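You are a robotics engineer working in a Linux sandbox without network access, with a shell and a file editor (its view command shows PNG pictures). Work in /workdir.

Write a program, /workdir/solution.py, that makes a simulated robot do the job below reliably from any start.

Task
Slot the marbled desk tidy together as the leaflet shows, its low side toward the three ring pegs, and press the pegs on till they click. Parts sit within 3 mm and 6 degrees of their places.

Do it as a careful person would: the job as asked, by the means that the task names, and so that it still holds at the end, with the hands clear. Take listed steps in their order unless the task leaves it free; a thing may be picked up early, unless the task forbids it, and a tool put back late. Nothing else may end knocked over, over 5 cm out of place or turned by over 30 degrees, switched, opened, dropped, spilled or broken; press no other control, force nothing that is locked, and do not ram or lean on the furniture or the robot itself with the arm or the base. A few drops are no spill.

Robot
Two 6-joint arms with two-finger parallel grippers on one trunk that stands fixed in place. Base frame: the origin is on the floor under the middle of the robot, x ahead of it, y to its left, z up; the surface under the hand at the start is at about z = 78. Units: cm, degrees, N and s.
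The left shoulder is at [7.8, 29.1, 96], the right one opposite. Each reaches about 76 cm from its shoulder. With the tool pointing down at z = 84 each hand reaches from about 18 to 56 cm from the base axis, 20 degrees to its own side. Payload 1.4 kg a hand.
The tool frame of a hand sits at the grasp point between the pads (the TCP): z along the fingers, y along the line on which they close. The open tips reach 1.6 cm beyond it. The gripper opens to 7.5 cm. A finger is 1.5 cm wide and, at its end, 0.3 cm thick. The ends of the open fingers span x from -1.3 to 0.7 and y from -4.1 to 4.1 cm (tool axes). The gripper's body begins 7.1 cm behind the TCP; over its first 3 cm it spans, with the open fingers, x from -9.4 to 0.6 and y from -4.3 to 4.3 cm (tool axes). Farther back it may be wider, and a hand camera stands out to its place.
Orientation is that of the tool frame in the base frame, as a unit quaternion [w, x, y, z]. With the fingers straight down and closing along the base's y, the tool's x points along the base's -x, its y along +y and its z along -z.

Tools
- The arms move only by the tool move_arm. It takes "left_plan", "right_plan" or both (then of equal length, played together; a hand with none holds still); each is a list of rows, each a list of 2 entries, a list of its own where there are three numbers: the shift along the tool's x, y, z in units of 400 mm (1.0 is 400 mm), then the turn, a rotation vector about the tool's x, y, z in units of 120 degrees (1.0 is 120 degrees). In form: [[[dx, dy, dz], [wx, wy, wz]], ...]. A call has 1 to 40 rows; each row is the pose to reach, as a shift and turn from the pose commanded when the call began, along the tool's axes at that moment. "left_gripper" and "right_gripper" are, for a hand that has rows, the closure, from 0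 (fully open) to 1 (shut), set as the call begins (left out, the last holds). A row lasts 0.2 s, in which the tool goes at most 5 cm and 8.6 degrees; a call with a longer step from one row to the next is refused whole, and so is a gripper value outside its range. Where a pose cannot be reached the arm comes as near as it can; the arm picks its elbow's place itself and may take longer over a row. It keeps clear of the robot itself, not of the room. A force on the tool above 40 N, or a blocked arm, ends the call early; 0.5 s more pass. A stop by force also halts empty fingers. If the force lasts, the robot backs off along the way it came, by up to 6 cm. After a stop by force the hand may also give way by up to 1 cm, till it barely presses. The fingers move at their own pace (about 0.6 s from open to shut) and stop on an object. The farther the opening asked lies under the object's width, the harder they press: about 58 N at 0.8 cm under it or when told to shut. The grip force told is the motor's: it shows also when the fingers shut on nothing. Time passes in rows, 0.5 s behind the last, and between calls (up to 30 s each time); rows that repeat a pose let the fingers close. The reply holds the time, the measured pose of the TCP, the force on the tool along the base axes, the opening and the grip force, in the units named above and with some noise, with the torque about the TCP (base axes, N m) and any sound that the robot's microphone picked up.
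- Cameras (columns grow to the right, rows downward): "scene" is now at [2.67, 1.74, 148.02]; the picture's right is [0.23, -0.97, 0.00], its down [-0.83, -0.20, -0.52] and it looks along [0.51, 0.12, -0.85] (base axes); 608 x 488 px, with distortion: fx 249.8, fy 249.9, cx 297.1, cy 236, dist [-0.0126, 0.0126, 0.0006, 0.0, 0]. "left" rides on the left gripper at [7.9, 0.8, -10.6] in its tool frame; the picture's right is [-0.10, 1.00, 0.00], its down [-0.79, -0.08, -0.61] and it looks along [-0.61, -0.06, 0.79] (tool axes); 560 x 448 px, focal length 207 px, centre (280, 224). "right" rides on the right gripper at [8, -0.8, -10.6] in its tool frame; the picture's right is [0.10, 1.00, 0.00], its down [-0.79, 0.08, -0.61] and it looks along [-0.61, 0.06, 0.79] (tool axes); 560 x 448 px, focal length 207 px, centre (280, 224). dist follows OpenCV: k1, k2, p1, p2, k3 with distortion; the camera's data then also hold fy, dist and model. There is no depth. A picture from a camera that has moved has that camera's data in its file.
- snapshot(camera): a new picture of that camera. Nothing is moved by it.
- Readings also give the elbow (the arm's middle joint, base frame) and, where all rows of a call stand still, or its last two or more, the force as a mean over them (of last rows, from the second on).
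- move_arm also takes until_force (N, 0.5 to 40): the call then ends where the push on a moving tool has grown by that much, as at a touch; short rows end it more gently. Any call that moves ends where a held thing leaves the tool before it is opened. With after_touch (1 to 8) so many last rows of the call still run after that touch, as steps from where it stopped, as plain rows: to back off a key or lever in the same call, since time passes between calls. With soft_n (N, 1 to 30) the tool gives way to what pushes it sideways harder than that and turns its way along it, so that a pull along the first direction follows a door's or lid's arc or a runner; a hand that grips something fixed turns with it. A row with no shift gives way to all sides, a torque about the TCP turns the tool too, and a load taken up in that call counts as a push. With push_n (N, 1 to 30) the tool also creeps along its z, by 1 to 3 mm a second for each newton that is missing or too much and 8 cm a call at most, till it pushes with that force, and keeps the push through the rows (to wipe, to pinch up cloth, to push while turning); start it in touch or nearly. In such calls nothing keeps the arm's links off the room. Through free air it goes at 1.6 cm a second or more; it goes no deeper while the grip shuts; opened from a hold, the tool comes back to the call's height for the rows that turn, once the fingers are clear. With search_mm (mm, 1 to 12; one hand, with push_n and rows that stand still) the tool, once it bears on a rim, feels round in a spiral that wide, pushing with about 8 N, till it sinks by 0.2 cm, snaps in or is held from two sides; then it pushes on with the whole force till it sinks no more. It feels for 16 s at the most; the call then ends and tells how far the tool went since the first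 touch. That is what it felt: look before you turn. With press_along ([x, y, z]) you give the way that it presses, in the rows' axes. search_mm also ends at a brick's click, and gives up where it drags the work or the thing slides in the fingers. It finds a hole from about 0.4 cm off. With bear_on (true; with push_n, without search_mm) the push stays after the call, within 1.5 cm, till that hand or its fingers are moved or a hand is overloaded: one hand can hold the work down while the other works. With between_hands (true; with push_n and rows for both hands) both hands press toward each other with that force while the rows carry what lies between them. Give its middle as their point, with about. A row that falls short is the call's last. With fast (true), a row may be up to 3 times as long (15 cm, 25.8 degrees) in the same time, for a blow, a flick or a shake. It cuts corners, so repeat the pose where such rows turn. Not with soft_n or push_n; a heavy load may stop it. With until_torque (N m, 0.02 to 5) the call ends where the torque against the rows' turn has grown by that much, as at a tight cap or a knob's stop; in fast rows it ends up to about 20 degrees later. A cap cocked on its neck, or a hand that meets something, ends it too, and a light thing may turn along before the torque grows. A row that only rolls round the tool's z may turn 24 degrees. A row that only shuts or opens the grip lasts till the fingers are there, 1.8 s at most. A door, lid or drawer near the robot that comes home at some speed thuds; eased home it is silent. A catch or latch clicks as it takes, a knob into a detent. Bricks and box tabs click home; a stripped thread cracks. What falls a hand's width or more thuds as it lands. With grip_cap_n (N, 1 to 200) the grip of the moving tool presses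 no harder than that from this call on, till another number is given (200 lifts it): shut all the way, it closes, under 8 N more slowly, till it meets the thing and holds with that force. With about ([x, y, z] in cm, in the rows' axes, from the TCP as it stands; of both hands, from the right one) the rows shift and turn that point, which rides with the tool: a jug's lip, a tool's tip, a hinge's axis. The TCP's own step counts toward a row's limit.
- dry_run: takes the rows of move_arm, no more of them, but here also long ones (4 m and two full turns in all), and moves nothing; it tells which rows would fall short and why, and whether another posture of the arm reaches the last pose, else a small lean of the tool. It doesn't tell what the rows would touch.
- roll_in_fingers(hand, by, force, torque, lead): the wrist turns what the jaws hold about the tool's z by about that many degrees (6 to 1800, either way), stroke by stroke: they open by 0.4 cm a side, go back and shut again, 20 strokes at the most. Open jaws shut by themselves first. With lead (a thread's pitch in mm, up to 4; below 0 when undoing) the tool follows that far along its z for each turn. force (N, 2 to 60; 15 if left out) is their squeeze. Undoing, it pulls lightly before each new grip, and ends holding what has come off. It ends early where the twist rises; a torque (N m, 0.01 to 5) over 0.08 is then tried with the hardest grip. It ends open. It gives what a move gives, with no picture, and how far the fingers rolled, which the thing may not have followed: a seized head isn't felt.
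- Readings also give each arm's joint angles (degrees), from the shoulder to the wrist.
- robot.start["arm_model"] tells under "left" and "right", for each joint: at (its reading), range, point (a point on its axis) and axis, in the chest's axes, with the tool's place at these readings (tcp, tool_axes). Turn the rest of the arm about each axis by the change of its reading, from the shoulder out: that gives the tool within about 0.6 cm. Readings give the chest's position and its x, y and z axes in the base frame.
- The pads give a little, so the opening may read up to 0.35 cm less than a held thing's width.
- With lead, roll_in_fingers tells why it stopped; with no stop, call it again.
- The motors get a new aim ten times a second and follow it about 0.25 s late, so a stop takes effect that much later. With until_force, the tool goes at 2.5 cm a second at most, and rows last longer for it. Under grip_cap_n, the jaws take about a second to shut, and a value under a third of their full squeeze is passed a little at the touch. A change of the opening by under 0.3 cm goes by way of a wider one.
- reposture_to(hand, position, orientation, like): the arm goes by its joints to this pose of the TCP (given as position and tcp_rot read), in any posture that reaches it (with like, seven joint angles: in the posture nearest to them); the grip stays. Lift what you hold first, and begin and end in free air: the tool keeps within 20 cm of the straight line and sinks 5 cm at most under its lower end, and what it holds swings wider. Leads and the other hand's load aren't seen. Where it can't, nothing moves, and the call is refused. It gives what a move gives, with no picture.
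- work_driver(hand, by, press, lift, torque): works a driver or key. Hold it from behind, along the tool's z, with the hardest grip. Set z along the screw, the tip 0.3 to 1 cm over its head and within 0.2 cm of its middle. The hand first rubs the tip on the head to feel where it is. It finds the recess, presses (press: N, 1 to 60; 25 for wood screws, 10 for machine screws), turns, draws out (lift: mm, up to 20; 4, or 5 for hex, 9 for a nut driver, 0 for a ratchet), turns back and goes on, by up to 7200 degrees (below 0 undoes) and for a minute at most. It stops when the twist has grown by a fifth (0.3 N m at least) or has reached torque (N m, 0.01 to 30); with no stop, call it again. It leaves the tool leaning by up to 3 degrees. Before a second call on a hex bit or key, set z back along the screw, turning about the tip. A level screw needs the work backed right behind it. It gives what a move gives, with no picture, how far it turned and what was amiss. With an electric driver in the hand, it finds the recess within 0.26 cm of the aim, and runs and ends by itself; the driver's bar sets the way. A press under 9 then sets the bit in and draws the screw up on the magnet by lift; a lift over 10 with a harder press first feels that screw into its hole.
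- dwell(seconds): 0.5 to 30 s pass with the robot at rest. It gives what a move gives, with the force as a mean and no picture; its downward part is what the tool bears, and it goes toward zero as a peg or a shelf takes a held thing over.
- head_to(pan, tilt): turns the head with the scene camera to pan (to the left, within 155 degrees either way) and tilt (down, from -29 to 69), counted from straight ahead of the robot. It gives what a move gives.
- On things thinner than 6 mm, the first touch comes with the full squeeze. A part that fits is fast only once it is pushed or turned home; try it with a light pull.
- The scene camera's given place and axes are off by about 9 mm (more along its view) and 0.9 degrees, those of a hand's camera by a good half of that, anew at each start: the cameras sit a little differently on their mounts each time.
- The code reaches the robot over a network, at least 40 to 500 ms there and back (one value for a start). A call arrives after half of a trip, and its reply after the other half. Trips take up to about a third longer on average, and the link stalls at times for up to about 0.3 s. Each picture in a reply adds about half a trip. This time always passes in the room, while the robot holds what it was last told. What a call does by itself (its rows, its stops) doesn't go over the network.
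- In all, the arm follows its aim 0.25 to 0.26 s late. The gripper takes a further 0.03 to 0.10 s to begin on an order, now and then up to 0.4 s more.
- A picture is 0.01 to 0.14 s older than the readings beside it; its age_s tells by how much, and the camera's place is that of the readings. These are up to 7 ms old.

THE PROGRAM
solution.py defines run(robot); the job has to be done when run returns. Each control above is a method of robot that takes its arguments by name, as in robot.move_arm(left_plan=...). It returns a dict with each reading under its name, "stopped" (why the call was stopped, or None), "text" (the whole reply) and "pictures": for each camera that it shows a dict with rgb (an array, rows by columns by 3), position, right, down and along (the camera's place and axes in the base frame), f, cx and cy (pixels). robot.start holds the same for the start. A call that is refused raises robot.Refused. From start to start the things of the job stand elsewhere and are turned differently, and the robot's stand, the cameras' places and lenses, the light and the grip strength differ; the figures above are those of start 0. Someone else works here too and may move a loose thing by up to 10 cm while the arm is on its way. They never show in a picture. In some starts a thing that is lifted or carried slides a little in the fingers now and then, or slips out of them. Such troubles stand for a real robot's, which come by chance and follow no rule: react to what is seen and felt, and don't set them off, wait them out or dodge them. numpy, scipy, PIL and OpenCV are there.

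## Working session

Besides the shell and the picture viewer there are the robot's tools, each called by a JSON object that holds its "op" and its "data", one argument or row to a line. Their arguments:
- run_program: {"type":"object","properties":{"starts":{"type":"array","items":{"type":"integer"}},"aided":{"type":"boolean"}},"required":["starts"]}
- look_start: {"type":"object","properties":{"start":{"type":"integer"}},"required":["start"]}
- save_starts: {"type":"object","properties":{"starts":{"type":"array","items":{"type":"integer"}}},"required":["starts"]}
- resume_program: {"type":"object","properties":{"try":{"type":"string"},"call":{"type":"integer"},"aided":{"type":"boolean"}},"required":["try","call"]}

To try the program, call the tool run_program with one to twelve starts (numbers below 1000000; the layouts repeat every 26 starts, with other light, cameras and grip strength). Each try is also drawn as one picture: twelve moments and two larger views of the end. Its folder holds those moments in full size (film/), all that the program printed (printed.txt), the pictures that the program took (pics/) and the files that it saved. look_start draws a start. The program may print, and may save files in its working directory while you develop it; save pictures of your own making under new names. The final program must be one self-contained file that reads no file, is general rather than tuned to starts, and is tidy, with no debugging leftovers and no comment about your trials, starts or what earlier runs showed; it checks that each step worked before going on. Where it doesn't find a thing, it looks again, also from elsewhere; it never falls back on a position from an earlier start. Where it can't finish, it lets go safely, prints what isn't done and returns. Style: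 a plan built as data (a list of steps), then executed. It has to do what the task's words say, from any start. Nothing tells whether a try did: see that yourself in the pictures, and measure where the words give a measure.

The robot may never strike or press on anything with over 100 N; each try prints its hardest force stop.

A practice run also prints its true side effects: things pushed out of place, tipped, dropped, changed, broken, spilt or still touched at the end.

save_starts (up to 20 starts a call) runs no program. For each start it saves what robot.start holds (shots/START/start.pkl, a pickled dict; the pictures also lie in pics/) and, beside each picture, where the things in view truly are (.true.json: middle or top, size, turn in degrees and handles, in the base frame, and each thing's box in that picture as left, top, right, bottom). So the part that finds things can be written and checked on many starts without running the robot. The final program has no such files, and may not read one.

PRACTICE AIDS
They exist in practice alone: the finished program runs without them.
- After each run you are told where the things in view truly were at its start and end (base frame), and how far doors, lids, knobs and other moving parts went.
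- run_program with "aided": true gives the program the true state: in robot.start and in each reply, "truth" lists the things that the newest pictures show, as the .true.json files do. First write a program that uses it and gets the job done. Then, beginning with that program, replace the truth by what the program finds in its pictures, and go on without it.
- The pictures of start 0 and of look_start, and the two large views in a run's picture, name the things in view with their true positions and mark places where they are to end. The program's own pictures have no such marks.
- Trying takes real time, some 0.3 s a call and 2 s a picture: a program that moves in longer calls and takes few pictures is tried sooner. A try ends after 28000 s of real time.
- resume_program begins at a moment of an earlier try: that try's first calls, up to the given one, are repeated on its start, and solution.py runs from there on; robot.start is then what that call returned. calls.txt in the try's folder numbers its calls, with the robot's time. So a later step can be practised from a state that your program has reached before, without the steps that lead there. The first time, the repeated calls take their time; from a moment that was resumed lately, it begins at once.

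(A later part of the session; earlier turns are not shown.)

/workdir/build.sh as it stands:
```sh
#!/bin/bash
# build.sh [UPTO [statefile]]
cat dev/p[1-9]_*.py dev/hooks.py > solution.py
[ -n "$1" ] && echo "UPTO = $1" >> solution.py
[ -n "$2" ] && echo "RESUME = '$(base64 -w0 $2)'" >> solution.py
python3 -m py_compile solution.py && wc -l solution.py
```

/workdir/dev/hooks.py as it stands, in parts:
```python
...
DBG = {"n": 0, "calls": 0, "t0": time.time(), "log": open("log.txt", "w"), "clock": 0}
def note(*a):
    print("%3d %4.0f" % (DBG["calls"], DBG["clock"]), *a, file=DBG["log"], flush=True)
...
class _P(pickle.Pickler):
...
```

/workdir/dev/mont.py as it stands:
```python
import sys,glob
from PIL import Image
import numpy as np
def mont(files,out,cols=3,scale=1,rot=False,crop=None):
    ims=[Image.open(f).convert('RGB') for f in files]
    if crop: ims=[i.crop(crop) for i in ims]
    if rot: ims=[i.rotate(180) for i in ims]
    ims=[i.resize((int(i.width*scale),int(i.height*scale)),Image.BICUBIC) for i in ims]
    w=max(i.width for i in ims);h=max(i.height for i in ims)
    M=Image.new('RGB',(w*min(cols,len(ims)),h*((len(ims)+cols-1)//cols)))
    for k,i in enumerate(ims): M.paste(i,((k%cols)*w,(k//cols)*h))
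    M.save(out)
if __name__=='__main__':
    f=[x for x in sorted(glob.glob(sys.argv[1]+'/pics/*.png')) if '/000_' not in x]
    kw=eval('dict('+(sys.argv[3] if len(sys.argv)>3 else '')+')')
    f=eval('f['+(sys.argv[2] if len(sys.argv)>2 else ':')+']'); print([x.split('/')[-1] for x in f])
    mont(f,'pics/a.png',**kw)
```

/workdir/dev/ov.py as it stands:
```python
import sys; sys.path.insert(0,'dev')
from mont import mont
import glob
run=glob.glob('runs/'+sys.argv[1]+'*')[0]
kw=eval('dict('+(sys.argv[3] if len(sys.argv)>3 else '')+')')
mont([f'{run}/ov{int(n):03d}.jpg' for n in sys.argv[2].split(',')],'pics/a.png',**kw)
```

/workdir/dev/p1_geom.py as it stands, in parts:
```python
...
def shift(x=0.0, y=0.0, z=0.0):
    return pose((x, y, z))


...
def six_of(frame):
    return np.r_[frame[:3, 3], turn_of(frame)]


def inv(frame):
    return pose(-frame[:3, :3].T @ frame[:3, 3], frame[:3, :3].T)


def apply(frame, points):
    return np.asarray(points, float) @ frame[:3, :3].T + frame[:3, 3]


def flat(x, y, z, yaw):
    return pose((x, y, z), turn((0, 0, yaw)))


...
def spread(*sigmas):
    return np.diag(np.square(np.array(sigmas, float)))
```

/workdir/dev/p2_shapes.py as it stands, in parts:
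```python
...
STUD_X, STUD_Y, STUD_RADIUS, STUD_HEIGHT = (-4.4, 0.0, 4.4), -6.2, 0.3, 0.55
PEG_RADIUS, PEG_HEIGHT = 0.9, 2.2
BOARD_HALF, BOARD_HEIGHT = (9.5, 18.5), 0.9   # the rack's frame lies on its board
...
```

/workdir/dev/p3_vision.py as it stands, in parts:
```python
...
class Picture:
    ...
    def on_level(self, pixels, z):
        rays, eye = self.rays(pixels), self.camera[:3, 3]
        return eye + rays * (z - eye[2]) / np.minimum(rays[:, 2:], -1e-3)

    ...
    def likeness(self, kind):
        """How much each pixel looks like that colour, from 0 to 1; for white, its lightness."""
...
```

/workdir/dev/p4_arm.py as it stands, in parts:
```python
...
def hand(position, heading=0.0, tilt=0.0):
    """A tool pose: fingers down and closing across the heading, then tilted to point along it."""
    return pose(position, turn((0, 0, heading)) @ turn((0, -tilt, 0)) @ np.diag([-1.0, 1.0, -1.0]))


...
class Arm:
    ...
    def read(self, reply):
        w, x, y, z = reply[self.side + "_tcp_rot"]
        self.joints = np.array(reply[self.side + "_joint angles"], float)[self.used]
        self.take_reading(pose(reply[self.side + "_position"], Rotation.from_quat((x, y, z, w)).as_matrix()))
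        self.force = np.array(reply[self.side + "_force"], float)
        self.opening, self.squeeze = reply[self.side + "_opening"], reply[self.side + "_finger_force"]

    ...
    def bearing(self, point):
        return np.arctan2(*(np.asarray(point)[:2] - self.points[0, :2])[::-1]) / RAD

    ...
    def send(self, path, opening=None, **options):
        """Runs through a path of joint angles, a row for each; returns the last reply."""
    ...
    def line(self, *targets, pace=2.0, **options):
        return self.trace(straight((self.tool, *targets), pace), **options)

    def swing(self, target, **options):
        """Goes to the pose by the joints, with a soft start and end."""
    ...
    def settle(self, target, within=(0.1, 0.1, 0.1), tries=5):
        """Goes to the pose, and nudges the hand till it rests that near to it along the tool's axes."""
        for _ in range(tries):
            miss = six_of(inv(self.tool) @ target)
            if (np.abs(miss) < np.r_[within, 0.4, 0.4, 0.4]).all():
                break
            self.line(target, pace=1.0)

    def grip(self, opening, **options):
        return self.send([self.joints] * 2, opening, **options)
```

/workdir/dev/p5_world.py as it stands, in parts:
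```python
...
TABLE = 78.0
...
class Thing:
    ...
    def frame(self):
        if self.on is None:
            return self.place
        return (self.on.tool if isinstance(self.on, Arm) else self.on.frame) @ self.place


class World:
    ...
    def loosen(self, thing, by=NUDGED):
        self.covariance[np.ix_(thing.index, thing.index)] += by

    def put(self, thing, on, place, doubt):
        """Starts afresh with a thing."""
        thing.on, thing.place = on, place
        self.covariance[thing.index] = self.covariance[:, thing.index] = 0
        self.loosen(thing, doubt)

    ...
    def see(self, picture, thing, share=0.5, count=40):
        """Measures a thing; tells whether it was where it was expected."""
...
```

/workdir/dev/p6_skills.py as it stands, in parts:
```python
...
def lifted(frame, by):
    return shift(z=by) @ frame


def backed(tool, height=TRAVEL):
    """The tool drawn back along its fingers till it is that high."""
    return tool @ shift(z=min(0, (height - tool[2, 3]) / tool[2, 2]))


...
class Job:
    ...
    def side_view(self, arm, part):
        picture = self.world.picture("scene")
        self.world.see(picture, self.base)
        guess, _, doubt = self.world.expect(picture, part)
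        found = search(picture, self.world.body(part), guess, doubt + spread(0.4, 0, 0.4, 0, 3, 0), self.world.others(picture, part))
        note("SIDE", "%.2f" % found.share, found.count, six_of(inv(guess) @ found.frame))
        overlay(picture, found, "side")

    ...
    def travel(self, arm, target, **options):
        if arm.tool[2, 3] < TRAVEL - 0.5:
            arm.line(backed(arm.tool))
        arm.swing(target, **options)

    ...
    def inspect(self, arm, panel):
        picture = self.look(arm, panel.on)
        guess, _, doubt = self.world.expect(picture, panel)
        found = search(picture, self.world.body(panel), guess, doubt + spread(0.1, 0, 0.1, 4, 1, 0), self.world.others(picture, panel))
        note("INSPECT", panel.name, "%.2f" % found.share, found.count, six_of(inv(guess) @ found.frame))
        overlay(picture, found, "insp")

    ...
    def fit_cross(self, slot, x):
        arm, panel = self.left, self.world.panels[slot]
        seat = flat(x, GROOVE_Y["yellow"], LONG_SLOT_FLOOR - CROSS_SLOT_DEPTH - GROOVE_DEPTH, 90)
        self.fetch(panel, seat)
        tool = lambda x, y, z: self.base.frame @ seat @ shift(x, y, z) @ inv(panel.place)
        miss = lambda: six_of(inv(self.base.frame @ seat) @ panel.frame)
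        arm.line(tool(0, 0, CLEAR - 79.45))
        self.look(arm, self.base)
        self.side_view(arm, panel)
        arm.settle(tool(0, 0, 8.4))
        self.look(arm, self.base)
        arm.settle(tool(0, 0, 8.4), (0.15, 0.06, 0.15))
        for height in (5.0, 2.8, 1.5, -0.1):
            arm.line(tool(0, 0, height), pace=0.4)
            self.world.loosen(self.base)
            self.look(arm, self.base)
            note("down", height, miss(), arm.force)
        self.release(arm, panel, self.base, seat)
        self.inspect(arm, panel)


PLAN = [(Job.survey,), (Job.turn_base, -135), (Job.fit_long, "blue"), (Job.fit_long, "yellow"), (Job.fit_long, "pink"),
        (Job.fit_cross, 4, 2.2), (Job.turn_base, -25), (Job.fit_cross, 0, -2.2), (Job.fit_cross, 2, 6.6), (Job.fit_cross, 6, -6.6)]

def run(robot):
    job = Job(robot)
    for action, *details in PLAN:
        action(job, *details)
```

```bash
cd /workdir && cut -c1-170 runs/014_start0/log.txt | grep -v "see left rack"
```

```text
  0    0 ===== 0 survey []
  0    0 sweep scene rack [('0.65', 156), ('0.65', 155), ('0.65', 156), ('0.67', 164), ('0.58', 138), ('0.23', 58)] [44.2 -8. ] 0.0
  0    0 sweep left base [('0.99', 136), ('0.75', 108), ('0.74', 107), ('0.43', 40), ('0.50', 61), ('0.99', 136)] [47.41 27.6 ] 140.0
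  1    5 ===== 1 turn_base [-135]
  1    5 turn -7.063751296184591 -7.063751296184591
  3    8 see left base 1.00 386 [ 0.35 -0.64 -0.73 -0.32  0.06  0.16]
  5   11 see left base 0.99 460 [ 0.14 -0.03 -0.06  0.12  0.02  0.04]
  7   13 see left base 0.98 471 [-0.02  0.05  0.01  0.03  0.02 -0.06]
 11   17 gripped base 3.59 41.0 [1.9 0.  2.2]
 12   17 see left base 0.97 442 [-0.02  0.02 -0.01  0.    0.03 -0.01]
 13   20 turned 3.6 41.3 [-5.1 -0.3  3.4]
 16   23 see left base 0.96 392 [-0.23 -0.04  0.07  0.12 -0.24 -0.27]
 16   23 ===== 2 fit_long ['blue']
 16   23 hold [  0.2   0.    7.8   0.  155.    0. ]
 24   35 gripped 0.42 57.8 [-0.2  0.5 -0.6] [-0.08  0.01  0.04  0.32  0.24 -0.01]
 29   41 see left base 0.99 294 [-0.09  0.   -0.02  0.13 -0.01 -0.05]
 29   41 held blue panel 0.64 104 14 24 [ 0.05  0.01 -0.01 -0.06  0.02 -0.26]
 31   44 see left base 1.00 375 [-0.04  0.08  0.03  0.14 -0.05 -0.13]
 31   44 held blue panel 0.73 118 13 24 [ 0.03  0.02 -0.01  0.07 -0.13  0.01]
 32   45 HOVER [-0.57 -0.01  0.75 -0.17  4.12 -0.08]
 34   47 see left base 0.99 382 [-0.07  0.03  0.01  0.03  0.01 -0.07]
 34   47 held blue panel 0.75 98 13 24 [ 0.02  0.01 -0.01 -0.01 -0.09  0.04]
 34   47 CORNER [-0.51  0.01 -0.09  0.11  3.84  0.01] [ 1.6 -0.2 -0.2]
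 36   51 see left base 0.98 388 [-0.02  0.04 -0.04  0.05  0.02 -0.08]
 36   51 held blue panel 0.73 80 14 24 [-0.02  0.02 -0.01  0.07  0.13  0.02]
 36   51 DOWN [ 0.11  0.06 -0.13  0.    0.72  0.23] [-1.6  2.2  7.3]
 40   56 see left base 0.97 441 [ 0.11 -0.16  0.06 -0.02  0.06  0.26]
 40   56 INSPECT blue panel 0.94 109 [-0.07  0.    0.01  0.07  0.22 -0.14]
 40   56 ===== 3 fit_long ['yellow']
 40   56 hold [  0.2   0.    6.3   0.  155.    0. ]
 48   68 gripped 0.42 57.7 [-3.   4.6  1. ] [ 0.   -0.03  0.15  0.02 -0.21 -0.08]
 53   77 see left base 0.83 248 [-0.08  0.13 -0.04  0.04  0.01 -0.23]
 53   77 held yellow panel 0.64 96 17 26 [-0.03  0.02  0.03  0.05  0.78 -0.56]
 55   79 see left base 0.68 295 [-0.06  0.05 -0.01  0.14  0.05 -0.13]
 55   79 held yellow panel 0.63 93 14 26 [ 0.05 -0.    0.02  0.06 -0.34 -0.  ]
 56   81 HOVER [-0.62  0.03  0.83 -0.12  3.9  -0.13]
 58   83 see left base 0.74 297 [-0.01 -0.03  0.03 -0.01  0.03 -0.01]
 58   83 held yellow panel 0.82 104 15 26 [ 0.04 -0.    0.01  0.01 -0.23 -0.02]
 58   83 CORNER [-0.29  0.04  0.05  0.26  3.57  0.06] [-2.   0.9 -1. ]
 60   87 see left base 0.69 298 [-0.03  0.04 -0.03  0.01  0.05 -0.16]
 60   87 held yellow panel 0.74 75 13 26 [ 0.02  0.01  0.01  0.02 -0.12 -0.02]
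 60   87 DOWN [ 0.    0.   -0.17 -0.49  0.62  0.28] [1.3 0.3 5. ]
 64   92 see left base 0.80 307 [ 0.1  -0.09  0.06 -0.18 -0.18  0.46]
 64   92 INSPECT yellow panel 0.88 86 [-0.03  0.01 -0.    0.13 -0.01 -0.03]
 64   92 ===== 4 fit_long ['pink']
 64   92 hold [  0.2   0.    4.8   0.  155.    0. ]
 71  102 gripped 0.42 58.3 [-0.3 -0.9  2.2] [ 0.05 -0.06  0.08 -0.17  0.06  0.22]
 76  110 see left base 0.77 277 [-0.07  0.08 -0.09 -0.27  0.22 -0.25]
 76  110 held pink panel 0.44 57 16 28 [ 0.04  0.01 -0.01 -0.14  0.03 -0.34]
 78  112 see left base 0.67 320 [-0.04  0.06 -0.02 -0.02 -0.04 -0.04]
 78  112 held pink panel 0.46 60 15 28 [-0.01  0.   -0.01  0.01  0.08 -0.11]
 79  114 HOVER [-0.64  0.04  0.8  -0.16  4.08 -0.07]
 81  116 see left base 0.66 322 [-0.   -0.01  0.01 -0.06 -0.03 -0.04]
 81  116 held pink panel 0.64 75 16 28 [ 0.01 -0.    0.    0.05 -0.06 -0.08]
 81  116 CORNER [-0.45 -0.04  0.01 -0.01  3.96 -0.05] [0.3 0.3 1.5]
 83  121 see left base 0.71 333 [-0.05  0.04 -0.04  0.15  0.05 -0.08]
 83  121 held pink panel 0.71 60 8 24 [ 0.12 -0.   -0.02  0.13 -1.65 -0.07]
 83  121 DOWN [ 0.1   0.04  0.05  0.5  -1.02  0.2 ] [1.9 1.6 6.2]
 87  126 see left base 0.66 299 [ 0.15 -0.14  0.04  0.01  0.04  0.35]
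 87  126 INSPECT pink panel 0.88 109 [ 0.01  0.    0.   -0.1  -0.01  0.09]
 87  126 ===== 5 fit_cross [4, 2.2]
 87  126 hold [  -2.15    0.      5.53 -175.73    0.     38.96]
 95  138 gripped 0.4 57.9 [-3.7  3.4  0.1] [-0.04 -0.06  0.11 -0.01 -0.02  0.06]
100  146 see left base 0.80 327 [ 0.22 -0.29 -0.02 -0.52 -0.52 -0.13]
100  146 held teal panel 0.55 63 12 12 [-0.05 -0.03 -0.02  0.03  0.52 -0.24]
101  146 see scene base 0.58 68 [-0.2  -0.08 -0.07  0.09  0.05 -0.05]
101  146 SIDE 0.00 0 [0. 0. 0. 0. 0. 0.]
104  149 see left base 0.77 328 [ 0.05 -0.02 -0.05  0.02 -0.12  0.  ]
104  149 held teal panel 0.57 66 12 12 [ 0.   -0.01  0.   -0.14  0.01 -0.01]
106  152 see left base 0.76 345 [ 0.06  0.01 -0.01  0.06 -0.05 -0.01]
106  152 held teal panel 0.68 68 12 12 [ 0.   -0.    0.   -0.01 -0.    0.03]
106  152 down 5.0 [ 0.06  0.01  5.05 -0.18 -0.12  0.07] [ 0.4  0.3 -0.1]
108  155 see left base 0.73 361 [ 0.07 -0.08 -0.   -0.02  0.09  0.04]
108  155 held teal panel 0.85 67 12 12 [ 0.01 -0.   -0.    0.01 -0.08  0.03]
108  155 down 2.8 [ 0.05 -0.01  2.84 -0.07  0.17  0.05] [-0.4 -0.5  1.1]
110  158 see left base 0.67 326 [-0.01 -0.05  0.05 -0.05 -0.06  0.04]
110  158 held teal panel 0.91 60 12 12 [-0.02  0.    0.    0.01  0.09 -0.  ]
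110  158 down 1.5 [-0.05 -0.03  1.37 -0.08  0.21  0.03] [-0.4 -1.1  0.4]
112  160 see left base 0.71 347 [-0.02  0.05 -0.04 -0.02 -0.03 -0.09]
112  160 held teal panel 0.84 51 12 12 [-0.    0.    0.   -0.    0.03 -0.03]
112  160 down -0.1 [-0.07 -0.05  0.   -0.2   0.15 -0.04] [ 0.5 -1.5  4.4]
116  165 see left base 0.82 389 [-0.07  0.03  0.02 -0.09 -0.01 -0.21]
116  165 INSPECT teal panel 0.90 45 [-0.05  0.01  0.02  0.19  0.26 -0.05]
116  165 ===== 6 turn_base [-25]
116  165 turn 108.68161708777251 108.68161708777251
118  171 see left base 0.71 302 [-0.08  0.11 -0.08  0.14 -0.01 -0.07]
120  172 see left base 0.68 317 [-0.08  0.11 -0.    0.04 -0.01 -0.1 ]
122  174 see left base 0.68 370 [-0.04  0.06 -0.03  0.04  0.02 -0.05]
123  176 gripped 0.42 58.3 [-0.2 -0.1  1.6] [ 0.09  0.06  0.08  0.17 -0.2  -0.07]
124  176 see left base 0.69 355 [ 0.03 -0.02  0.01  0.08  0.03 -0.06]
125  185 turned 0.42 58.2 [ 2.7 -0.4  1.7]
128  187 see left base 0.69 354 [ 0.15  0.16 -0.04 -0.19 -0.48 -1.84]
128  187 ===== 7 fit_cross [0, -2.2]
128  187 hold [ -2.45   0.     5.22   0.   155.     0.  ]
138  200 gripped 0.42 58.2 [ 2.1 -1.7  1.3] [-0.09 -0.06 -0.04  0.15  0.05  0.11]
143  206 see left base 0.75 298 [ 0.26  0.08 -0.07 -0.1   0.01 -0.39]
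143  206 held teal panel 0.92 48 6 6 [-0.05  0.02 -0.02  0.16  0.48 -0.17]
144  206 see scene base 0.70 77 [-0.    0.01  0.01 -0.01 -0.03 -0.02]
144  206 SIDE 0.77 23 [-0.02  0.01 -0.01  0.01 -0.48  0.02]
146  208 see left base 0.77 335 [ 0.05  0.05  0.04 -0.02  0.01 -0.08]
146  208 held teal panel 0.94 49 6 6 [ 0.   -0.01  0.    0.05 -0.04 -0.16]
148  212 see left base 0.76 363 [ 0.07  0.03 -0.01  0.25  0.04 -0.14]
148  212 held teal panel 0.94 45 6 6 [ 0.01 -0.01  0.    0.03 -0.16 -0.01]
148  212 down 5.0 [ 0.07 -0.04  5.18 -0.07  0.03 -0.33] [ 0.1 -0.1  1.4]
150  214 see left base 0.71 363 [ 0.02  0.04 -0.01  0.07 -0.06 -0.13]
150  214 held teal panel 0.93 39 6 6 [ 0.04 -0.    0.02  0.01 -0.33  0.02]
150  214 down 2.8 [ 0.05 -0.02  2.73  0.2  -0.38  0.2 ] [-0.8 -0.4  1.7]
152  217 see left base 0.71 368 [-0.03 -0.04  0.02  0.04 -0.05  0.12]
152  217 held teal panel 0.97 36 6 6 [-0.04  0.   -0.02 -0.01  0.27  0.01]
152  217 down 1.5 [-0.01 -0.    1.49  0.12  0.07  0.2 ] [ 0.  -0.7 -0.8]
154  219 see left base 0.66 343 [-0.02  0.01 -0.03 -0.04 -0.01 -0.13]
154  219 held teal panel 0.97 31 6 6 [ 0.03  0.01  0.02  0.02 -0.27  0.04]
154  219 down -0.1 [ 0.01  0.    0.06  0.04 -0.1   0.2 ] [-2.3 -0.2  3.5]
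158  224 see left base 0.89 427 [-0.02 -0.06  0.03 -0.    0.1   0.31]
158  224 INSPECT teal panel 0.96 44 [ 0.01  0.01 -0.    0.4  -0.01 -0.07]
158  224 ===== 8 fit_cross [2, 6.6]
158  224 hold [ -2.45   0.     5.22   0.   155.     0.  ]
165  234 gripped 0.42 58.2 [-2.2  2.   1.3] [-0.07 -0.08  0.09 -0.26  0.2  -0.08]
170  240 see left base 0.79 362 [ 0.05  0.06 -0.02 -0.15 -0.19 -0.5 ]
170  240 held teal panel 0.94 48 6 6 [-0.    0.01  0.01  0.04  0.22 -0.17]
171  240 see scene base 0.70 45 [-0.    0.02  0.01 -0.    0.    0.04]
171  240 SIDE 0.62 18 [-0.04  0.02  0.07 -0.03 -0.93  0.02]
173  242 see left base 0.77 373 [-0.   -0.02 -0.02 -0.05 -0.06 -0.05]
173  242 held teal panel 0.94 48 6 6 [-0.02 -0.03 -0.01 -0.05  0.17 -0.39]
176  246 see left base 0.71 375 [ 0.1   0.06  0.04  0.13  0.02 -0.26]
176  246 held teal panel 0.95 41 6 6 [ 0.02  0.01  0.01  0.14 -0.19  0.14]
176  246 down 5.0 [ 0.19  0.04  5.01  0.07 -0.34  0.2 ] [-0.2  0.   1.2]
178  249 see left base 0.68 383 [-0.06 -0.01 -0.01 -0.04  0.05  0.1 ]
178  249 held teal panel 0.97 38 6 6 [ 0.03 -0.    0.01  0.   -0.22  0.06]
178  249 down 2.8 [ 0.03 -0.04  2.77 -0.13 -0.37  0.21] [-1.4 -0.7  2.6]
180  252 see left base 0.56 321 [-0.04  0.02 -0.06  0.33  0.17  0.3 ]
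180  252 held teal panel 1.00 36 6 6 [-0.05  0.01 -0.03  0.04  0.43  0.02]
180  252 down 1.5 [-0.1  -0.04  1.61 -0.09  0.74 -0.13] [-0.4 -0.6  1.2]
182  254 see left base 0.65 373 [-0.09 -0.08 -0.01 -0.19 -0.1  -0.18]
182  254 held teal panel 1.00 33 6 6 [ 0.02  0.    0.01  0.01 -0.19  0.07]
182  254 down -0.1 [ 0.05 -0.04  0.02 -0.03 -0.17  0.21] [-1.9 -0.9  8.8]
186  259 see left base 0.81 449 [ 0.    0.01  0.06  0.02 -0.01  0.13]
186  259 INSPECT teal panel 0.93 41 [ 0.02 -0.   -0.    0.59  0.12 -0.06]
186  259 ===== 9 fit_cross [6, -6.6]
186  259 hold [ -2.45   0.     5.22   0.   150.     0.  ]
193  271 gripped 0.42 57.3 [ 1.6 -3.8  1. ] [ 0.09  0.03  0.09  0.13  0.12 -0.13]
198  280 see left base 0.74 372 [ 0.16  0.03 -0.04 -0.06 -0.04 -0.12]
198  280 held teal panel 0.93 51 8 8 [-0.04  0.02 -0.01  0.05  0.51 -0.05]
199  280 see scene base 0.64 106 [-0.    0.04  0.03 -0.03 -0.04 -0.  ]
199  280 SIDE 0.83 24 [-0.06  0.01  0.01 -0.   -0.9   0.02]
203  284 see left base 0.73 381 [ 0.01  0.03  0.03 -0.    0.05 -0.03]
203  284 held teal panel 0.96 53 8 8 [-0.01  0.02  0.    0.12  0.08  0.06]
206  289 see left base 0.72 410 [ 0.11  0.04 -0.02  0.11 -0.01 -0.18]
206  289 held teal panel 0.96 50 8 8 [ 0.   -0.02  0.   -0.02 -0.02 -0.12]
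206  289 down 5.0 [-0.05 -0.    5.11  0.11  0.26 -0.14] [1.5 1.1 0.8]
208  292 see left base 0.71 408 [-0.12 -0.06  0.02  0.13  0.02  0.22]
208  292 held teal panel 0.89 40 8 8 [-0.    0.   -0.    0.09  0.03  0.03]
208  292 down 2.8 [ 0.02 -0.    2.79  0.04  0.27 -0.14] [-0.9 -0.3  1.8]
210  294 see left base 0.68 380 [-0.03  0.01  0.01  0.08 -0.01  0.02]
210  294 held teal panel 0.92 35 8 8 [-0.01  0.01 -0.01  0.07  0.07  0.04]
210  294 down 1.5 [ 0.02  0.03  1.51  0.52 -0.12  0.01] [-0.3 -0.5  1. ]
212  297 see left base 0.62 345 [ 0.05 -0.   -0.04  0.01 -0.04 -0.03]
212  297 held teal panel 1.00 35 8 8 [ 0.05  0.01  0.03  0.08 -0.4   0.08]
212  297 down -0.1 [ 0.05  0.    0.05  0.08 -0.23  0.25] [-0.7  0.1  6.2]
216  302 see left base 0.79 415 [-0.    0.01  0.04  0.01  0.12  0.01]
216  302 INSPECT teal panel 0.93 40 [ 0.01  0.03 -0.01  0.7   0.12 -0.04]
216  302 real time 487.44989347457886 cpu 43.023041212
```

View /workdir/runs/014_start0/film.png

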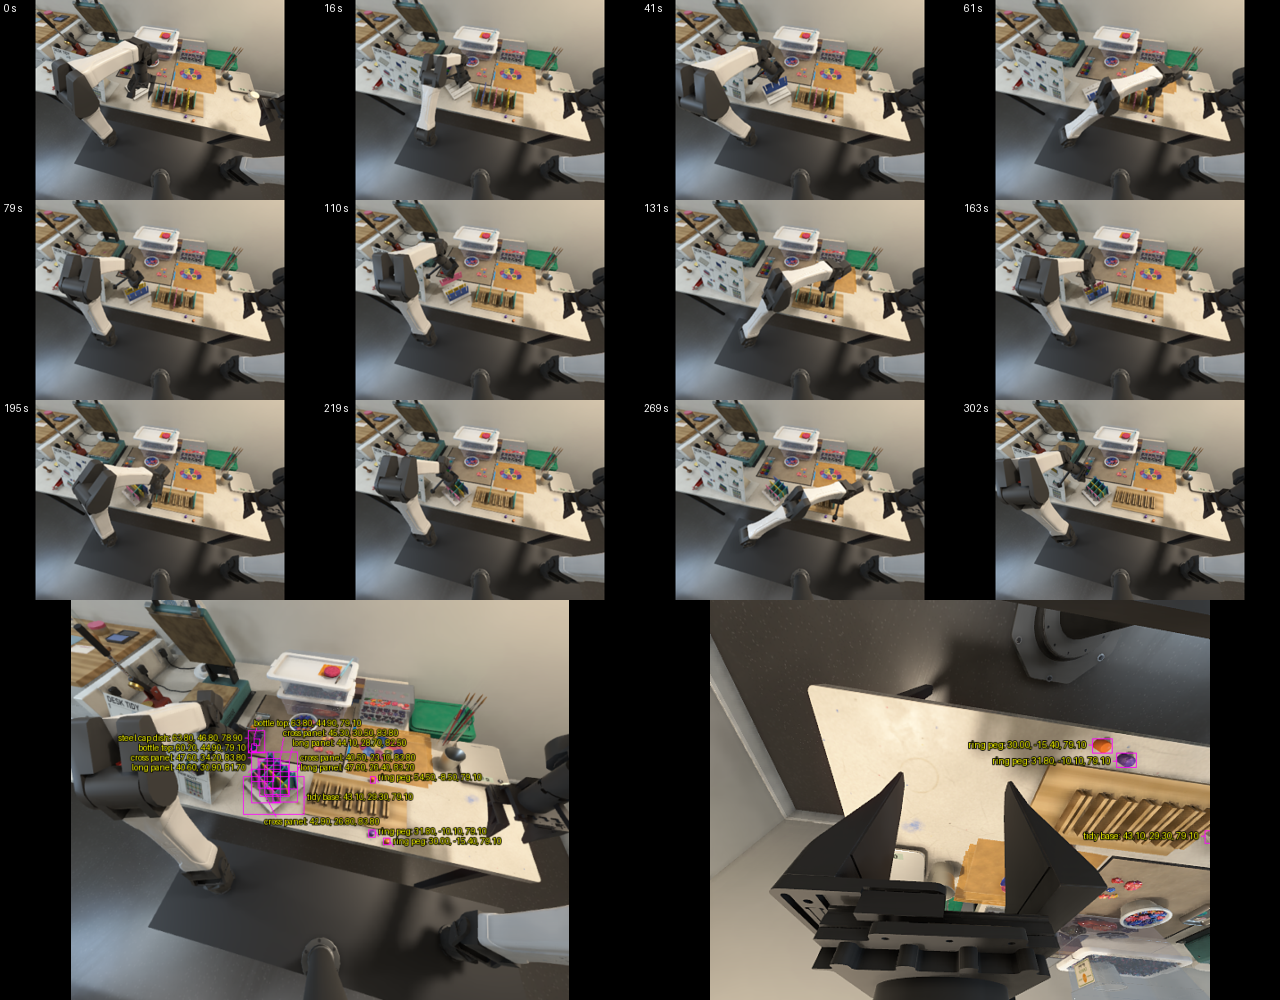

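```bash
cd /workdir
python3 - <<'EOF'
s=open('dev/hooks.py').read()
s=s.replace('''            action(job, *details)
    except''','''            action(job, *details)
        with open("state%02d_%d.pkl" % (i + 1, DBG["calls"]), "wb") as f: _P(f).dump((i + 1, DBG["calls"], job))
    except''')
open('dev/hooks.py','w').write(s)
s=open('dev/p6_skills.py').read()
a=s.index("\n\nPLAN = ")
s=s[:a]+'''
    # ---- pegs

    def level_at(self, point):
        on_board = (np.abs(apply(inv(self.rack.frame), (*point[:2], TABLE))[:2]) < BOARD_HALF).all()
        return TABLE + BOARD_HEIGHT * on_board

    def patches(self, picture, colour):
        """Places near the rack where the picture shows a patch of that colour and of a peg's size."""
        mask = (picture.likeness(colour) > 0.5) & (picture.free > 0)
        _, _, stats, pixels = cv2.connectedComponentsWithStats(mask.astype(np.uint8))
        found = []
        for pixel, count in zip(pixels[1:], stats[1:, cv2.CC_STAT_AREA]):
            point = picture.on_level(pixel, TABLE + 1.5)[0]
            point = picture.on_level(pixel, self.level_at(point) + PEG_HEIGHT / 2)[0]
            area = count * (apply(inv(picture.camera), point)[2] / picture.f[0]) ** 2
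            local = apply(inv(self.rack.frame), point)
            if 0.5 < area < 9 and abs(local[0]) < 16.5 and abs(local[1]) < 25:
                found.append((area, point))
        return sorted(found, key=lambda f: -f[0])

    def peg_test(self, index):
        arm, peg, w = self.left, self.world.pegs[index], self.world
        picture = w.picture("scene")
        w.see(picture, self.rack)
        spots = self.patches(picture, peg.colour)
        note(spots)
        point = min(spots[:2 - (index > 0)], key=lambda s: -s[1][1])[1]
        heading, tilt = arm.bearing(point), 30
        self.travel(arm, backed(hand(point, heading, 0), 88), opening=3.4)
        picture = w.picture("left")
        w.see(picture, self.rack)
        point = min(self.patches(picture, peg.colour), key=lambda s: np.linalg.norm(s[1] - point))[1]
        w.put(peg, None, flat(*point[:2], self.level_at(point), heading), spread(0.5, 0.5, 0.05, 0.3, 0.3, 0.01))
        w.see(picture, peg, count=10)
        hold = hand((-0.4, 0, 2.0), 0, tilt)
        for back in (5, 2, 0):
            arm.line(peg.frame @ hold @ shift(z=-back))
            picture = w.picture("left")
            w.see(picture, self.rack)
            w.see(picture, peg, count=10)
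        note("peg", peg.frame[:3, 3])
        arm.settle(peg.frame @ hold, (0.1, 0.1, 0.1))
        picture = w.picture("left")
        w.see(picture, peg, count=10)
        arm.grip(0)
        note("gripped", arm.opening, arm.squeeze, arm.force, six_of(inv(peg.frame @ hold) @ arm.tool))
        w.loosen(peg, spread(0.03, 0.15, 0.01, 0.2, 0.2, 0.01))
        picture = w.picture("left")
        w.see(picture, self.rack)
        w.see(picture, peg, count=10)
        w.put(peg, arm, inv(arm.tool) @ peg.frame, spread(0.05, 0.05, 0.05, 0.3, 0.5, 0.01))
        note("in hand", six_of(peg.place @ hold))
        arm.line(lifted(arm.tool, 4))
        seat = flat(STUD_X[index], STUD_Y, 0, 90)
        tool = lambda x, y, z: self.base.frame @ seat @ shift(x, y, z) @ inv(peg.place)
        miss = lambda: six_of(inv(self.base.frame @ seat) @ peg.frame)
        arm.line(lifted(arm.tool, 8))
        arm.swing(tool(-3, 0, 11))
        for x, z in ((-2, 5), (0, 2), (0, 1.1)):
            arm.line(tool(x, 0, z))
            picture = w.picture("left")
            w.see(picture, self.base)
            w.see(picture, peg, count=10)
        arm.settle(tool(0, 0, 1.0), (0.05, 0.05, 0.05))
        note("hover", miss())
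        for z in (0.4, 0.0, -0.4):
            arm.line(tool(0, 0, z), pace=0.15)
            picture = w.picture("left")
            w.see(picture, self.base)
            w.see(picture, peg, count=10)
            note("down", z, miss(), arm.force)
        down = arm.tool[:3, :3].T @ (0, 0, -1)
        arm.send([arm.joints] * 8, push_n=25, press_along=down.tolist(), search_mm=4)
        picture = w.picture("left")
        w.see(picture, self.base)
        w.see(picture, peg, count=10)
        note("pressed", miss(), arm.force)
        arm.grip(3.0)
        w.put(peg, self.base, seat, spread(0.02, 0.02, 0.02, 0.3, 0.3, 0.01))
        arm.line(arm.tool @ shift(z=-4))
        self.inspect(arm, peg)
'''+s[a:]
s=s.replace('(Job.fit_cross, 6, -6.6)]','(Job.fit_cross, 6, -6.6),\n        (Job.peg_test, 1), (Job.peg_test, 0), (Job.peg_test, 2)]')
s=s.replace("        self.side_view(arm, panel)\n","")
open('dev/p6_skills.py','w').write(s)
EOF
./build.sh 11 runs/014_start0/state09_186.pkl
```

```text
1345 solution.py
```

{"op": "resume_program", "data": {
  "try": "014_start0",
  "call": 186
}}

```text
start 0: the program ran to its end; ended at 302 s after 29 calls; force stops 0; side effects: none; picture: runs/015_start0/film.png
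truly, at the start (base frame, cm): tidy base middle [48.3, 28.7, 79.2], turned 139.0 degrees; long panel middle [43.5, -0.9, 81.7], turned 0.0 degrees; long panel middle [43.5, -9.7, 82.5], turned 0.0 degrees; long panel middle [43.5, 7.9, 83.2], turned 0.0 degrees; cross panel middle [43.5, 12.3, 83.1], turned 0.0 degrees; cross panel middle [43.5, 3.5, 83.1], turned 0.0 degrees; cross panel middle [43.5, -5.3, 83.1], turned 180.0 degrees; cross panel middle [43.5, -14.1, 83.1], turned 0.0 degrees; ring peg middle [54.5, -8.5, 79.1], turned 50.0 degrees; ring peg middle [31.8, -10.1, 79.1], turned -11.0 degrees; ring peg middle [30.0, -15.4, 79.1], turned 154.0 degrees; panel board middle [43.5, -3.5, 79.4], turned -90.0 degrees; dial middle [57.5, -56.0, 82.8], turned to 0.0 degrees (shut 0.0, open 355.0); kitchen timer middle [57.5, -56.0, 79.7], turned -90.0 degrees; heart charm middle [65.1, 11.1, 78.5], turned -90.0 degrees; rose charm middle [66.5, 16.5, 78.5], turned -90.0 degrees
truly, at the end (base frame, cm): tidy base middle [43.1, 29.3, 79.1], turned -123.0 degrees; long panel middle [40.6, 31.0, 81.7], turned 57.0 degrees; long panel middle [44.1, 28.7, 82.5], turned 57.0 degrees; long panel middle [47.6, 26.4, 83.2], turned 57.0 degrees; cross panel middle [45.3, 30.5, 83.8], turned -33.0 degrees; cross panel middle [40.5, 23.1, 83.8], turned -33.0 degrees; cross panel middle [42.9, 26.8, 83.8], turned -33.0 degrees; cross panel middle [47.7, 34.3, 83.8], turned -33.0 degrees; ring peg middle [54.5, -8.5, 79.1], turned 50.0 degrees; ring peg middle [31.8, -10.1, 79.1], turned -11.0 degrees; ring peg middle [30.0, -15.4, 79.1], turned 154.0 degrees; bottle top middle [60.2, 44.9, 79.1], turned -67.0 degrees; bottle top middle [60.2, 48.7, 79.1], turned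 -90.0 degrees; bottle top middle [63.8, 44.9, 79.1], turned -21.0 degrees; steel cap dish middle [63.8, 46.8, 78.9], turned -90.0 degrees; bottle top middle [63.8, 48.7, 79.1], turned -44.0 degrees
truly, parts that move: dial turns from 0 (shut) to 355 (open) degrees: 0 at the start, 0 to 0 on the way, 0 at the end
Traceback (most recent call last):
  File "solution.py", line 1338, in run
    action(job, *details)
    ~~~~~~^^^^^^^^^^^^^^^
  File "solution.py", line 1228, in peg_test
    self.travel(arm, backed(hand(point, heading, 0), 88), opening=3.4)
    ~~~~~~~~~~~^^^^^^^^^^^^^^^^^^^^^^^^^^^^^^^^^^^^^^^^^^^^^^^^^^^^^^^
  File "solution.py", line 991, in travel
    arm.swing(target, **options)
    ~~~~~~~~~^^^^^^^^^^^^^^^^^^^
  File "solution.py", line 731, in swing
    raise Trouble(f"the {self.side} arm cannot reach far enough")
<run_path>.Trouble: the left arm cannot reach far enough
```

```bash
cd /workdir && tail -22 runs/015_start0/log.txt | cut -c1-250 | head -12; ls runs/015_start0/*.pkl; sed -i 's/backed(hand(point, heading, 0), 88)/backed(hand(point, heading, tilt), 88)/' dev/p6_skills.py; ./build.sh 11 runs/015_start0/state10_*.pkl; tail -3 runs/015_start0/calls.txt | cut -c1-200
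```

```text
210  295 held teal panel 0.97 36 7 8 [ 0.04  0.01  0.02  0.03 -0.31  0.08]
210  295 down -0.1 [ 0.04  0.08  0.03  0.13 -0.14  0.02] [-0.9 -0.1  2.4]
214  300 see left base 0.77 421 [-0.13 -0.08  0.07  0.05  0.04  0.21]
214  300 INSPECT teal panel 0.98 44 [ 0.01  0.05 -0.01  0.46  0.1  -0.21]
214  300 ===== 10 peg_test [1]
215  300 see scene rack 0.98 87 [ 0.03  0.08 -0.02  0.04  0.05  0.08]
215  300 [(np.float64(1.9731017710467342), array([ 31.18, -11.05,  79.1 ]))]
215  300 Traceback (most recent call last):
  File "solution.py", line 1338, in run
    action(job, *details)
    ~~~~~~^^^^^^^^^^^^^^^
  File "solution.py", line 1228, in peg_test
runs/015_start0/state09_186.pkl
runs/015_start0/state10_214.pkl
1345 solution.py
213 300.0 s move_arm
214 300.2 s snapshot
215 301.3 s snapshot
```

{"op": "resume_program", "data": {
  "try": "015_start0",
  "call": 214
}}

```text
start 0: the program ran to its end; ended at 357 s after 34 calls; force stops 0; side effects: none; picture: runs/016_start0/film.png
truly, at the start (base frame, cm): tidy base middle [48.3, 28.7, 79.2], turned 139.0 degrees; long panel middle [43.5, -0.9, 81.7], turned 0.0 degrees; long panel middle [43.5, -9.7, 82.5], turned 0.0 degrees; long panel middle [43.5, 7.9, 83.2], turned 0.0 degrees; cross panel middle [43.5, 12.3, 83.1], turned 0.0 degrees; cross panel middle [43.5, 3.5, 83.1], turned 0.0 degrees; cross panel middle [43.5, -5.3, 83.1], turned 180.0 degrees; cross panel middle [43.5, -14.1, 83.1], turned 0.0 degrees; ring peg middle [54.5, -8.5, 79.1], turned 50.0 degrees; ring peg middle [31.8, -10.1, 79.1], turned -11.0 degrees; ring peg middle [30.0, -15.4, 79.1], turned 154.0 degrees; panel board middle [43.5, -3.5, 79.4], turned -90.0 degrees; dial middle [57.5, -56.0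, 82.8], turned to 0.0 degrees (shut 0.0, open 355.0); kitchen timer middle [57.5, -56.0, 79.7], turned -90.0 degrees; heart charm middle [65.1, 11.1, 78.5], turned -90.0 degrees; rose charm middle [66.5, 16.5, 78.5], turned -90.0 degrees
truly, at the end (base frame, cm): tidy base middle [43.1, 29.3, 79.1], turned -123.0 degrees; long panel middle [40.6, 31.0, 81.7], turned 57.0 degrees; long panel middle [44.1, 28.7, 82.5], turned 57.0 degrees; long panel middle [47.6, 26.4, 83.2], turned 57.0 degrees; cross panel middle [45.3, 30.5, 83.8], turned -33.0 degrees; cross panel middle [40.5, 23.1, 83.8], turned -33.0 degrees; cross panel middle [42.9, 26.9, 83.8], turned -33.0 degrees; cross panel middle [47.7, 34.3, 83.8], turned -33.0 degrees; ring peg middle [54.5, -8.5, 79.1], turned 50.0 degrees; ring peg middle [37.9, 32.6, 80.7], turned 17.0 degrees; ring peg middle [30.0, -15.4, 79.1], turned 154.0 degrees; bottle top middle [60.2, 44.9, 79.1], turned -67.0 degrees; bottle top middle [60.2, 48.7, 79.1], turned -90.0 degrees; bottle top middle [63.8, 44.9, 79.1], turned -21.0 degrees; steel cap dish middle [63.8, 46.8, 78.9], turned -90.0 degrees; bottle top middle [63.8, 48.7, 79.1], turned -44.0 degrees
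truly, parts that move: dial turns from 0 (shut) to 355 (open) degrees: 0 at the start, 0 to 0 on the way, 0 at the end
```

```bash
cd /workdir && cut -c1-260 runs/016_start0/log.txt
```

```text
214    0 ===== 10 peg_test [1]
215    0 see scene rack 0.97 86 [ 0.03  0.09 -0.02  0.04  0.04  0.08]
215    0 [(np.float64(1.9732915779473024), array([ 31.18, -11.05,  79.1 ]))]
217  306 see left rack 0.96 109 [ 0.11 -0.08 -0.   -0.07  0.13 -0.04]
217  306 see left purple peg 0.96 23 [ 0.23 -0.04  0.02 -0.01  0.    0.05]
219  308 see left rack 0.68 67 [-0.03 -0.05  0.01 -0.08  0.01 -0.01]
219  308 see left purple peg 0.93 27 [-0.02 -0.04  0.03 -0.01  0.03  0.  ]
221  309 see left rack 0.75 48 [ 0.03  0.    0.02 -0.02 -0.01  0.02]
221  309 see left purple peg 0.88 30 [-0.01 -0.02  0.02 -0.02  0.02  0.01]
223  311 see left rack 0.82 40 [ 0.    0.01 -0.02  0.01  0.    0.02]
223  311 see left purple peg 0.89 33 [-0.   -0.01 -0.01  0.05  0.    0.01]
223  311 peg [ 31.01 -11.36  78.01]
225  312 see left purple peg 0.86 32 [ 0.01  0.05  0.    0.01 -0.    0.01]
226  314 gripped 1.68 58.1 [-2.3  2.3  1.5] [ 0.02 -0.   -0.04 -0.1  -0.38 -0.13]
227  314 see left rack 0.78 28 [ 0.06  0.01  0.07  0.04 -0.01  0.01]
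227  314 see left purple peg 0.74 14 [ 0.01 -0.01  0.02  0.   -0.02 -0.  ]
227  314 in hand [ 0.08 -0.01  0.01  0.16  0.35  0.15]
232  325 see left base 0.81 243 [ 0.13  0.09  0.06 -0.15  0.03 -0.1 ]
232  325 see left purple peg 0.53 10 [-0.01  0.03 -0.01 -0.01 -0.01 -0.  ]
234  327 see left base 0.72 222 [ 0.    0.02  0.04 -0.05 -0.05  0.05]
234  327 see left purple peg 0.58 11 [-0.01  0.   -0.    0.    0.01 -0.  ]
236  328 see left base 0.70 200 [-0.06 -0.02  0.01  0.   -0.03  0.03]
236  328 see left purple peg 0.58 11 [-0.01 -0.   -0.01  0.   -0.   -0.  ]
237  330 hover [ 0.01 -0.    0.98 -0.33  0.2   0.11]
239  332 see left base 0.73 199 [ 0.04  0.02  0.01 -0.02  0.03 -0.03]
239  332 see left purple peg 0.58 11 [ 0.   -0.    0.   -0.01 -0.   -0.  ]
239  332 down 0.4 [ 0.05 -0.01  0.57  0.05 -0.21  0.14] [0.  0.4 4.9]
241  334 see left base 0.64 169 [-0.1  -0.08 -0.05  0.   -0.05  0.04]
241  334 see left purple peg 0.68 13 [ 0. -0.  0. -0. -0. -0.]
241  334 down 0.0 [ 0.2  -0.03  0.1   0.03 -0.59  0.14] [-2.4  0.2  7. ]
243  336 see left base 0.67 176 [ 0.11  0.02 -0.08 -0.05 -0.03 -0.06]
243  336 see left purple peg 0.33 3 [-0. -0.  0.  0. -0. -0.]
243  336 down -0.4 [ 0.22 -0.03 -0.01 -0.08 -0.5   0.07] [-5.5 -0.1 17.5]
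244  353    REPLY None ['the left tool went since the first touch: [0.01, 0.04, 0.0]']
245  353 see left base 0.65 170 [-0.07 -0.02 -0.01 -0.05  0.13  0.02]
245  353 see left purple peg 0.40 4 [ 0. -0.  0. -0. -0.  0.]
245  353 pressed [ 0.2  -0.02  0.01 -1.37 -1.22  0.17] [-4.7 -0.3 10.6]
248  356 see left base 0.72 196 [-0.06  0.    0.16  0.11  0.01  0.01]
248  356 INSPECT purple peg 0.93 27 [ 0.07 -0.02  0.13  1.67  0.09  0.02]
248  356 real time 175.30941033363342 cpu 4.781447456
```

```bash
cd /workdir && ls runs/016_start0/ov* && python3 dev/ov.py 016_start0 223,236,243,248 'cols=2,scale=1.0,crop=(240,200,880,680)'
```

```text
runs/016_start0/ov215.jpg
runs/016_start0/ov217.jpg
runs/016_start0/ov219.jpg
runs/016_start0/ov221.jpg
runs/016_start0/ov223.jpg
runs/016_start0/ov225.jpg
runs/016_start0/ov227.jpg
runs/016_start0/ov232.jpg
runs/016_start0/ov234.jpg
runs/016_start0/ov236.jpg
runs/016_start0/ov239.jpg
runs/016_start0/ov241.jpg
runs/016_start0/ov243.jpg
runs/016_start0/ov245.jpg
runs/016_start0/ov248.jpg
```

View /workdir/pics/a.png

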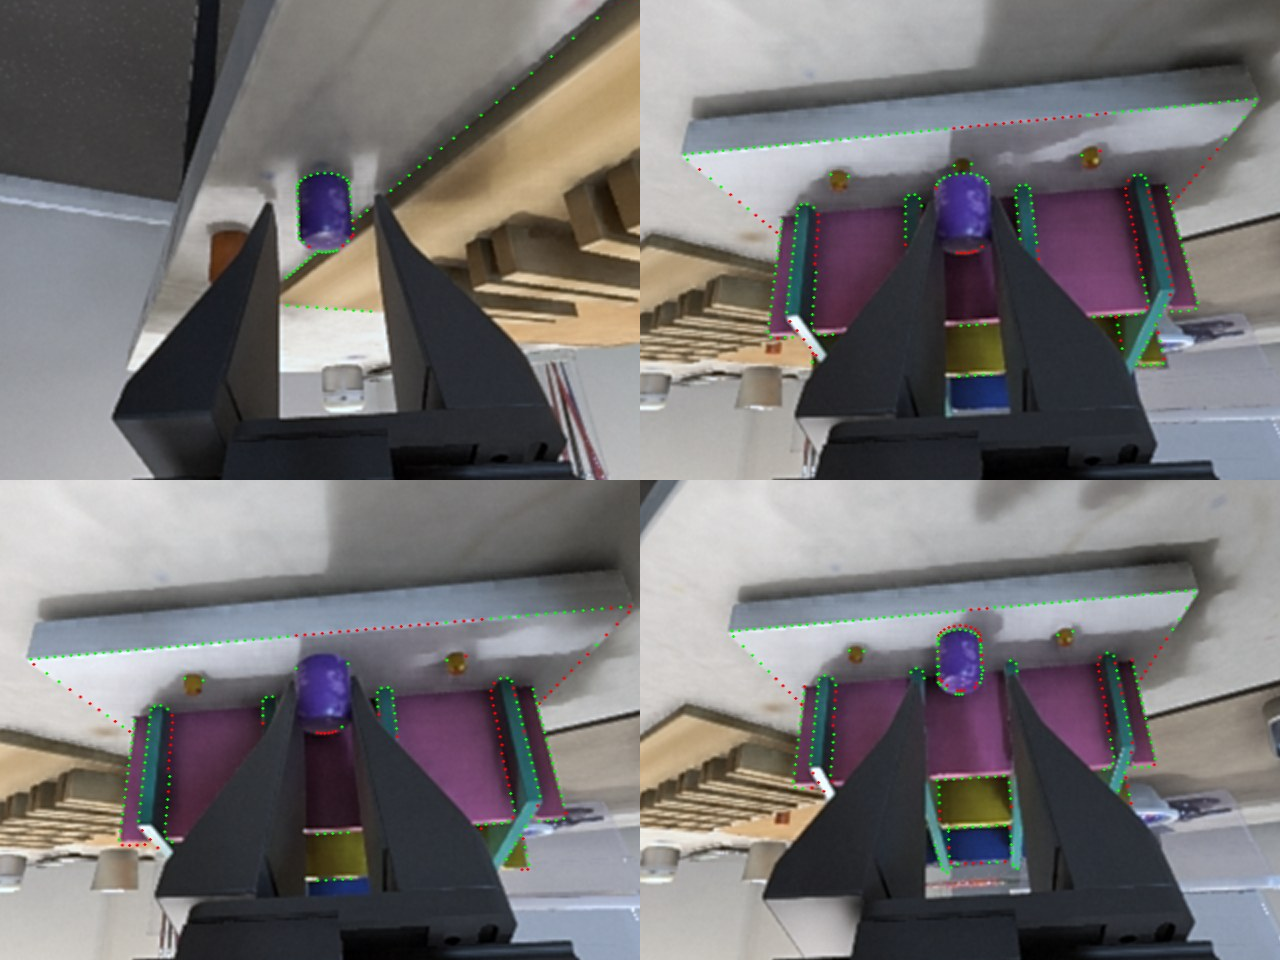

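```bash
cd /workdir && python3 - <<'EOF'
s=open('dev/p6_skills.py').read()
s=s.replace('''        for z in (0.4, 0.0, -0.4):
''','''        for z in (0.0,):
''')
s=s.replace('''        arm.send([arm.joints] * 8, push_n=25, press_along=down.tolist(), search_mm=4)
        picture = w.picture("left")
        w.see(picture, self.base)
        w.see(picture, peg, count=10)
        note("pressed", miss(), arm.force)
''','''        for push in (10, 16, 22, 30):
            reply = arm.send([arm.joints] * 8, push_n=push, press_along=down.tolist())
            picture = w.picture("left")
            w.see(picture, self.base)
            w.see(picture, peg, count=10)
            note("pressed", push, miss(), arm.force, [k for k in reply if "left" not in k and "right" not in k])
            if "click" in reply["text"]:
                break
''')
open('dev/p6_skills.py','w').write(s)
EOF
./build.sh 13 runs/015_start0/state10_*.pkl
```

```text
1348 solution.py
```

{"op": "resume_program", "data": {
  "try": "015_start0",
  "call": 214
}}

```text
start 0: the program ran to its end; ended at 373 s after 58 calls; force stops 0; side effects: dt peg0 is still touched; picture: runs/017_start0/film.png
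truly, at the start (base frame, cm): tidy base middle [48.3, 28.7, 79.2], turned 139.0 degrees; long panel middle [43.5, -0.9, 81.7], turned 0.0 degrees; long panel middle [43.5, -9.7, 82.5], turned 0.0 degrees; long panel middle [43.5, 7.9, 83.2], turned 0.0 degrees; cross panel middle [43.5, 12.3, 83.1], turned 0.0 degrees; cross panel middle [43.5, 3.5, 83.1], turned 0.0 degrees; cross panel middle [43.5, -5.3, 83.1], turned 180.0 degrees; cross panel middle [43.5, -14.1, 83.1], turned 0.0 degrees; ring peg middle [54.5, -8.5, 79.1], turned 50.0 degrees; ring peg middle [31.8, -10.1, 79.1], turned -11.0 degrees; ring peg middle [30.0, -15.4, 79.1], turned 154.0 degrees; panel board middle [43.5, -3.5, 79.4], turned -90.0 degrees; dial middle [57.5, -56.0, 82.8], turned to 0.0 degrees (shut 0.0, open 355.0); kitchen timer middle [57.5, -56.0, 79.7], turned -90.0 degrees; heart charm middle [65.1, 11.1, 78.5], turned -90.0 degrees; rose charm middle [66.5, 16.5, 78.5], turned -90.0 degrees
truly, at the end (base frame, cm): tidy base middle [43.1, 29.3, 79.1], turned -123.0 degrees; long panel middle [40.7, 30.9, 81.8], turned 57.0 degrees; long panel middle [44.2, 28.6, 82.5], turned 57.0 degrees; long panel middle [47.8, 26.3, 83.3], turned 57.0 degrees; cross panel middle [45.4, 30.5, 83.8], turned -33.0 degrees; cross panel middle [40.6, 23.1, 83.8], turned -33.0 degrees; cross panel middle [43.0, 26.8, 83.8], turned -33.0 degrees; cross panel middle [47.7, 34.2, 83.8], turned -33.0 degrees; ring peg middle [54.5, -8.4, 79.1], turned 50.0 degrees; ring peg middle [38.0, 32.6, 80.7], turned 17.0 degrees; ring peg middle [30.0, -15.4, 79.1], turned 154.0 degrees; panel board middle [43.4, -3.6, 79.4], turned -90.0 degrees; baking paper middle [68.0, -14.1, 78.2], its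 own corners [[55.7, 2.4, 78.5], [55.7, -30.6, 78.0], [80.2, -30.7, 78.2], [80.2, 2.3, 78.6]], 100% lying open; baking paper middle [70.9, -14.3, 78.2], its own corners [[56.6, 0.4, 78.3], [60.9, -32.3, 78.1], [85.2, -29.1, 78.2], [80.9, 3.6, 78.6]], 100% lying open; baking paper middle [70.8, -16.2, 78.1], its own corners [[59.2, 0.7, 78.1], [57.9, -32.2, 78.0], [82.4, -33.2, 78.1], [83.7, -0.2, 78.1]], 100% lying open; marbled plastic slab middle [73.3, -11.0, 78.3], turned -90.0 degrees
truly, parts that move: dial turns from 0 (shut) to 355 (open) degrees: 0 at the start, 0 to 0 on the way, 0 at the end
Traceback (most recent call last):
  File "solution.py", line 1341, in run
    action(job, *details)
    ~~~~~~^^^^^^^^^^^^^^^
  File "solution.py", line 1252, in peg_test
    arm.line(lifted(arm.tool, 4))
    ~~~~~~~~^^^^^^^^^^^^^^^^^^^^^
  File "solution.py", line 725, in line
    return self.trace(straight((self.tool, *targets), pace), **options)
           ~~~~~~~~~~^^^^^^^^^^^^^^^^^^^^^^^^^^^^^^^^^^^^^^^^^^^^^^^^^^
  File "solution.py", line 720, in trace
    raise Trouble(f"the {self.side} arm cannot reach far enough")
<run_path>.Trouble: the left arm cannot reach far enough
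```

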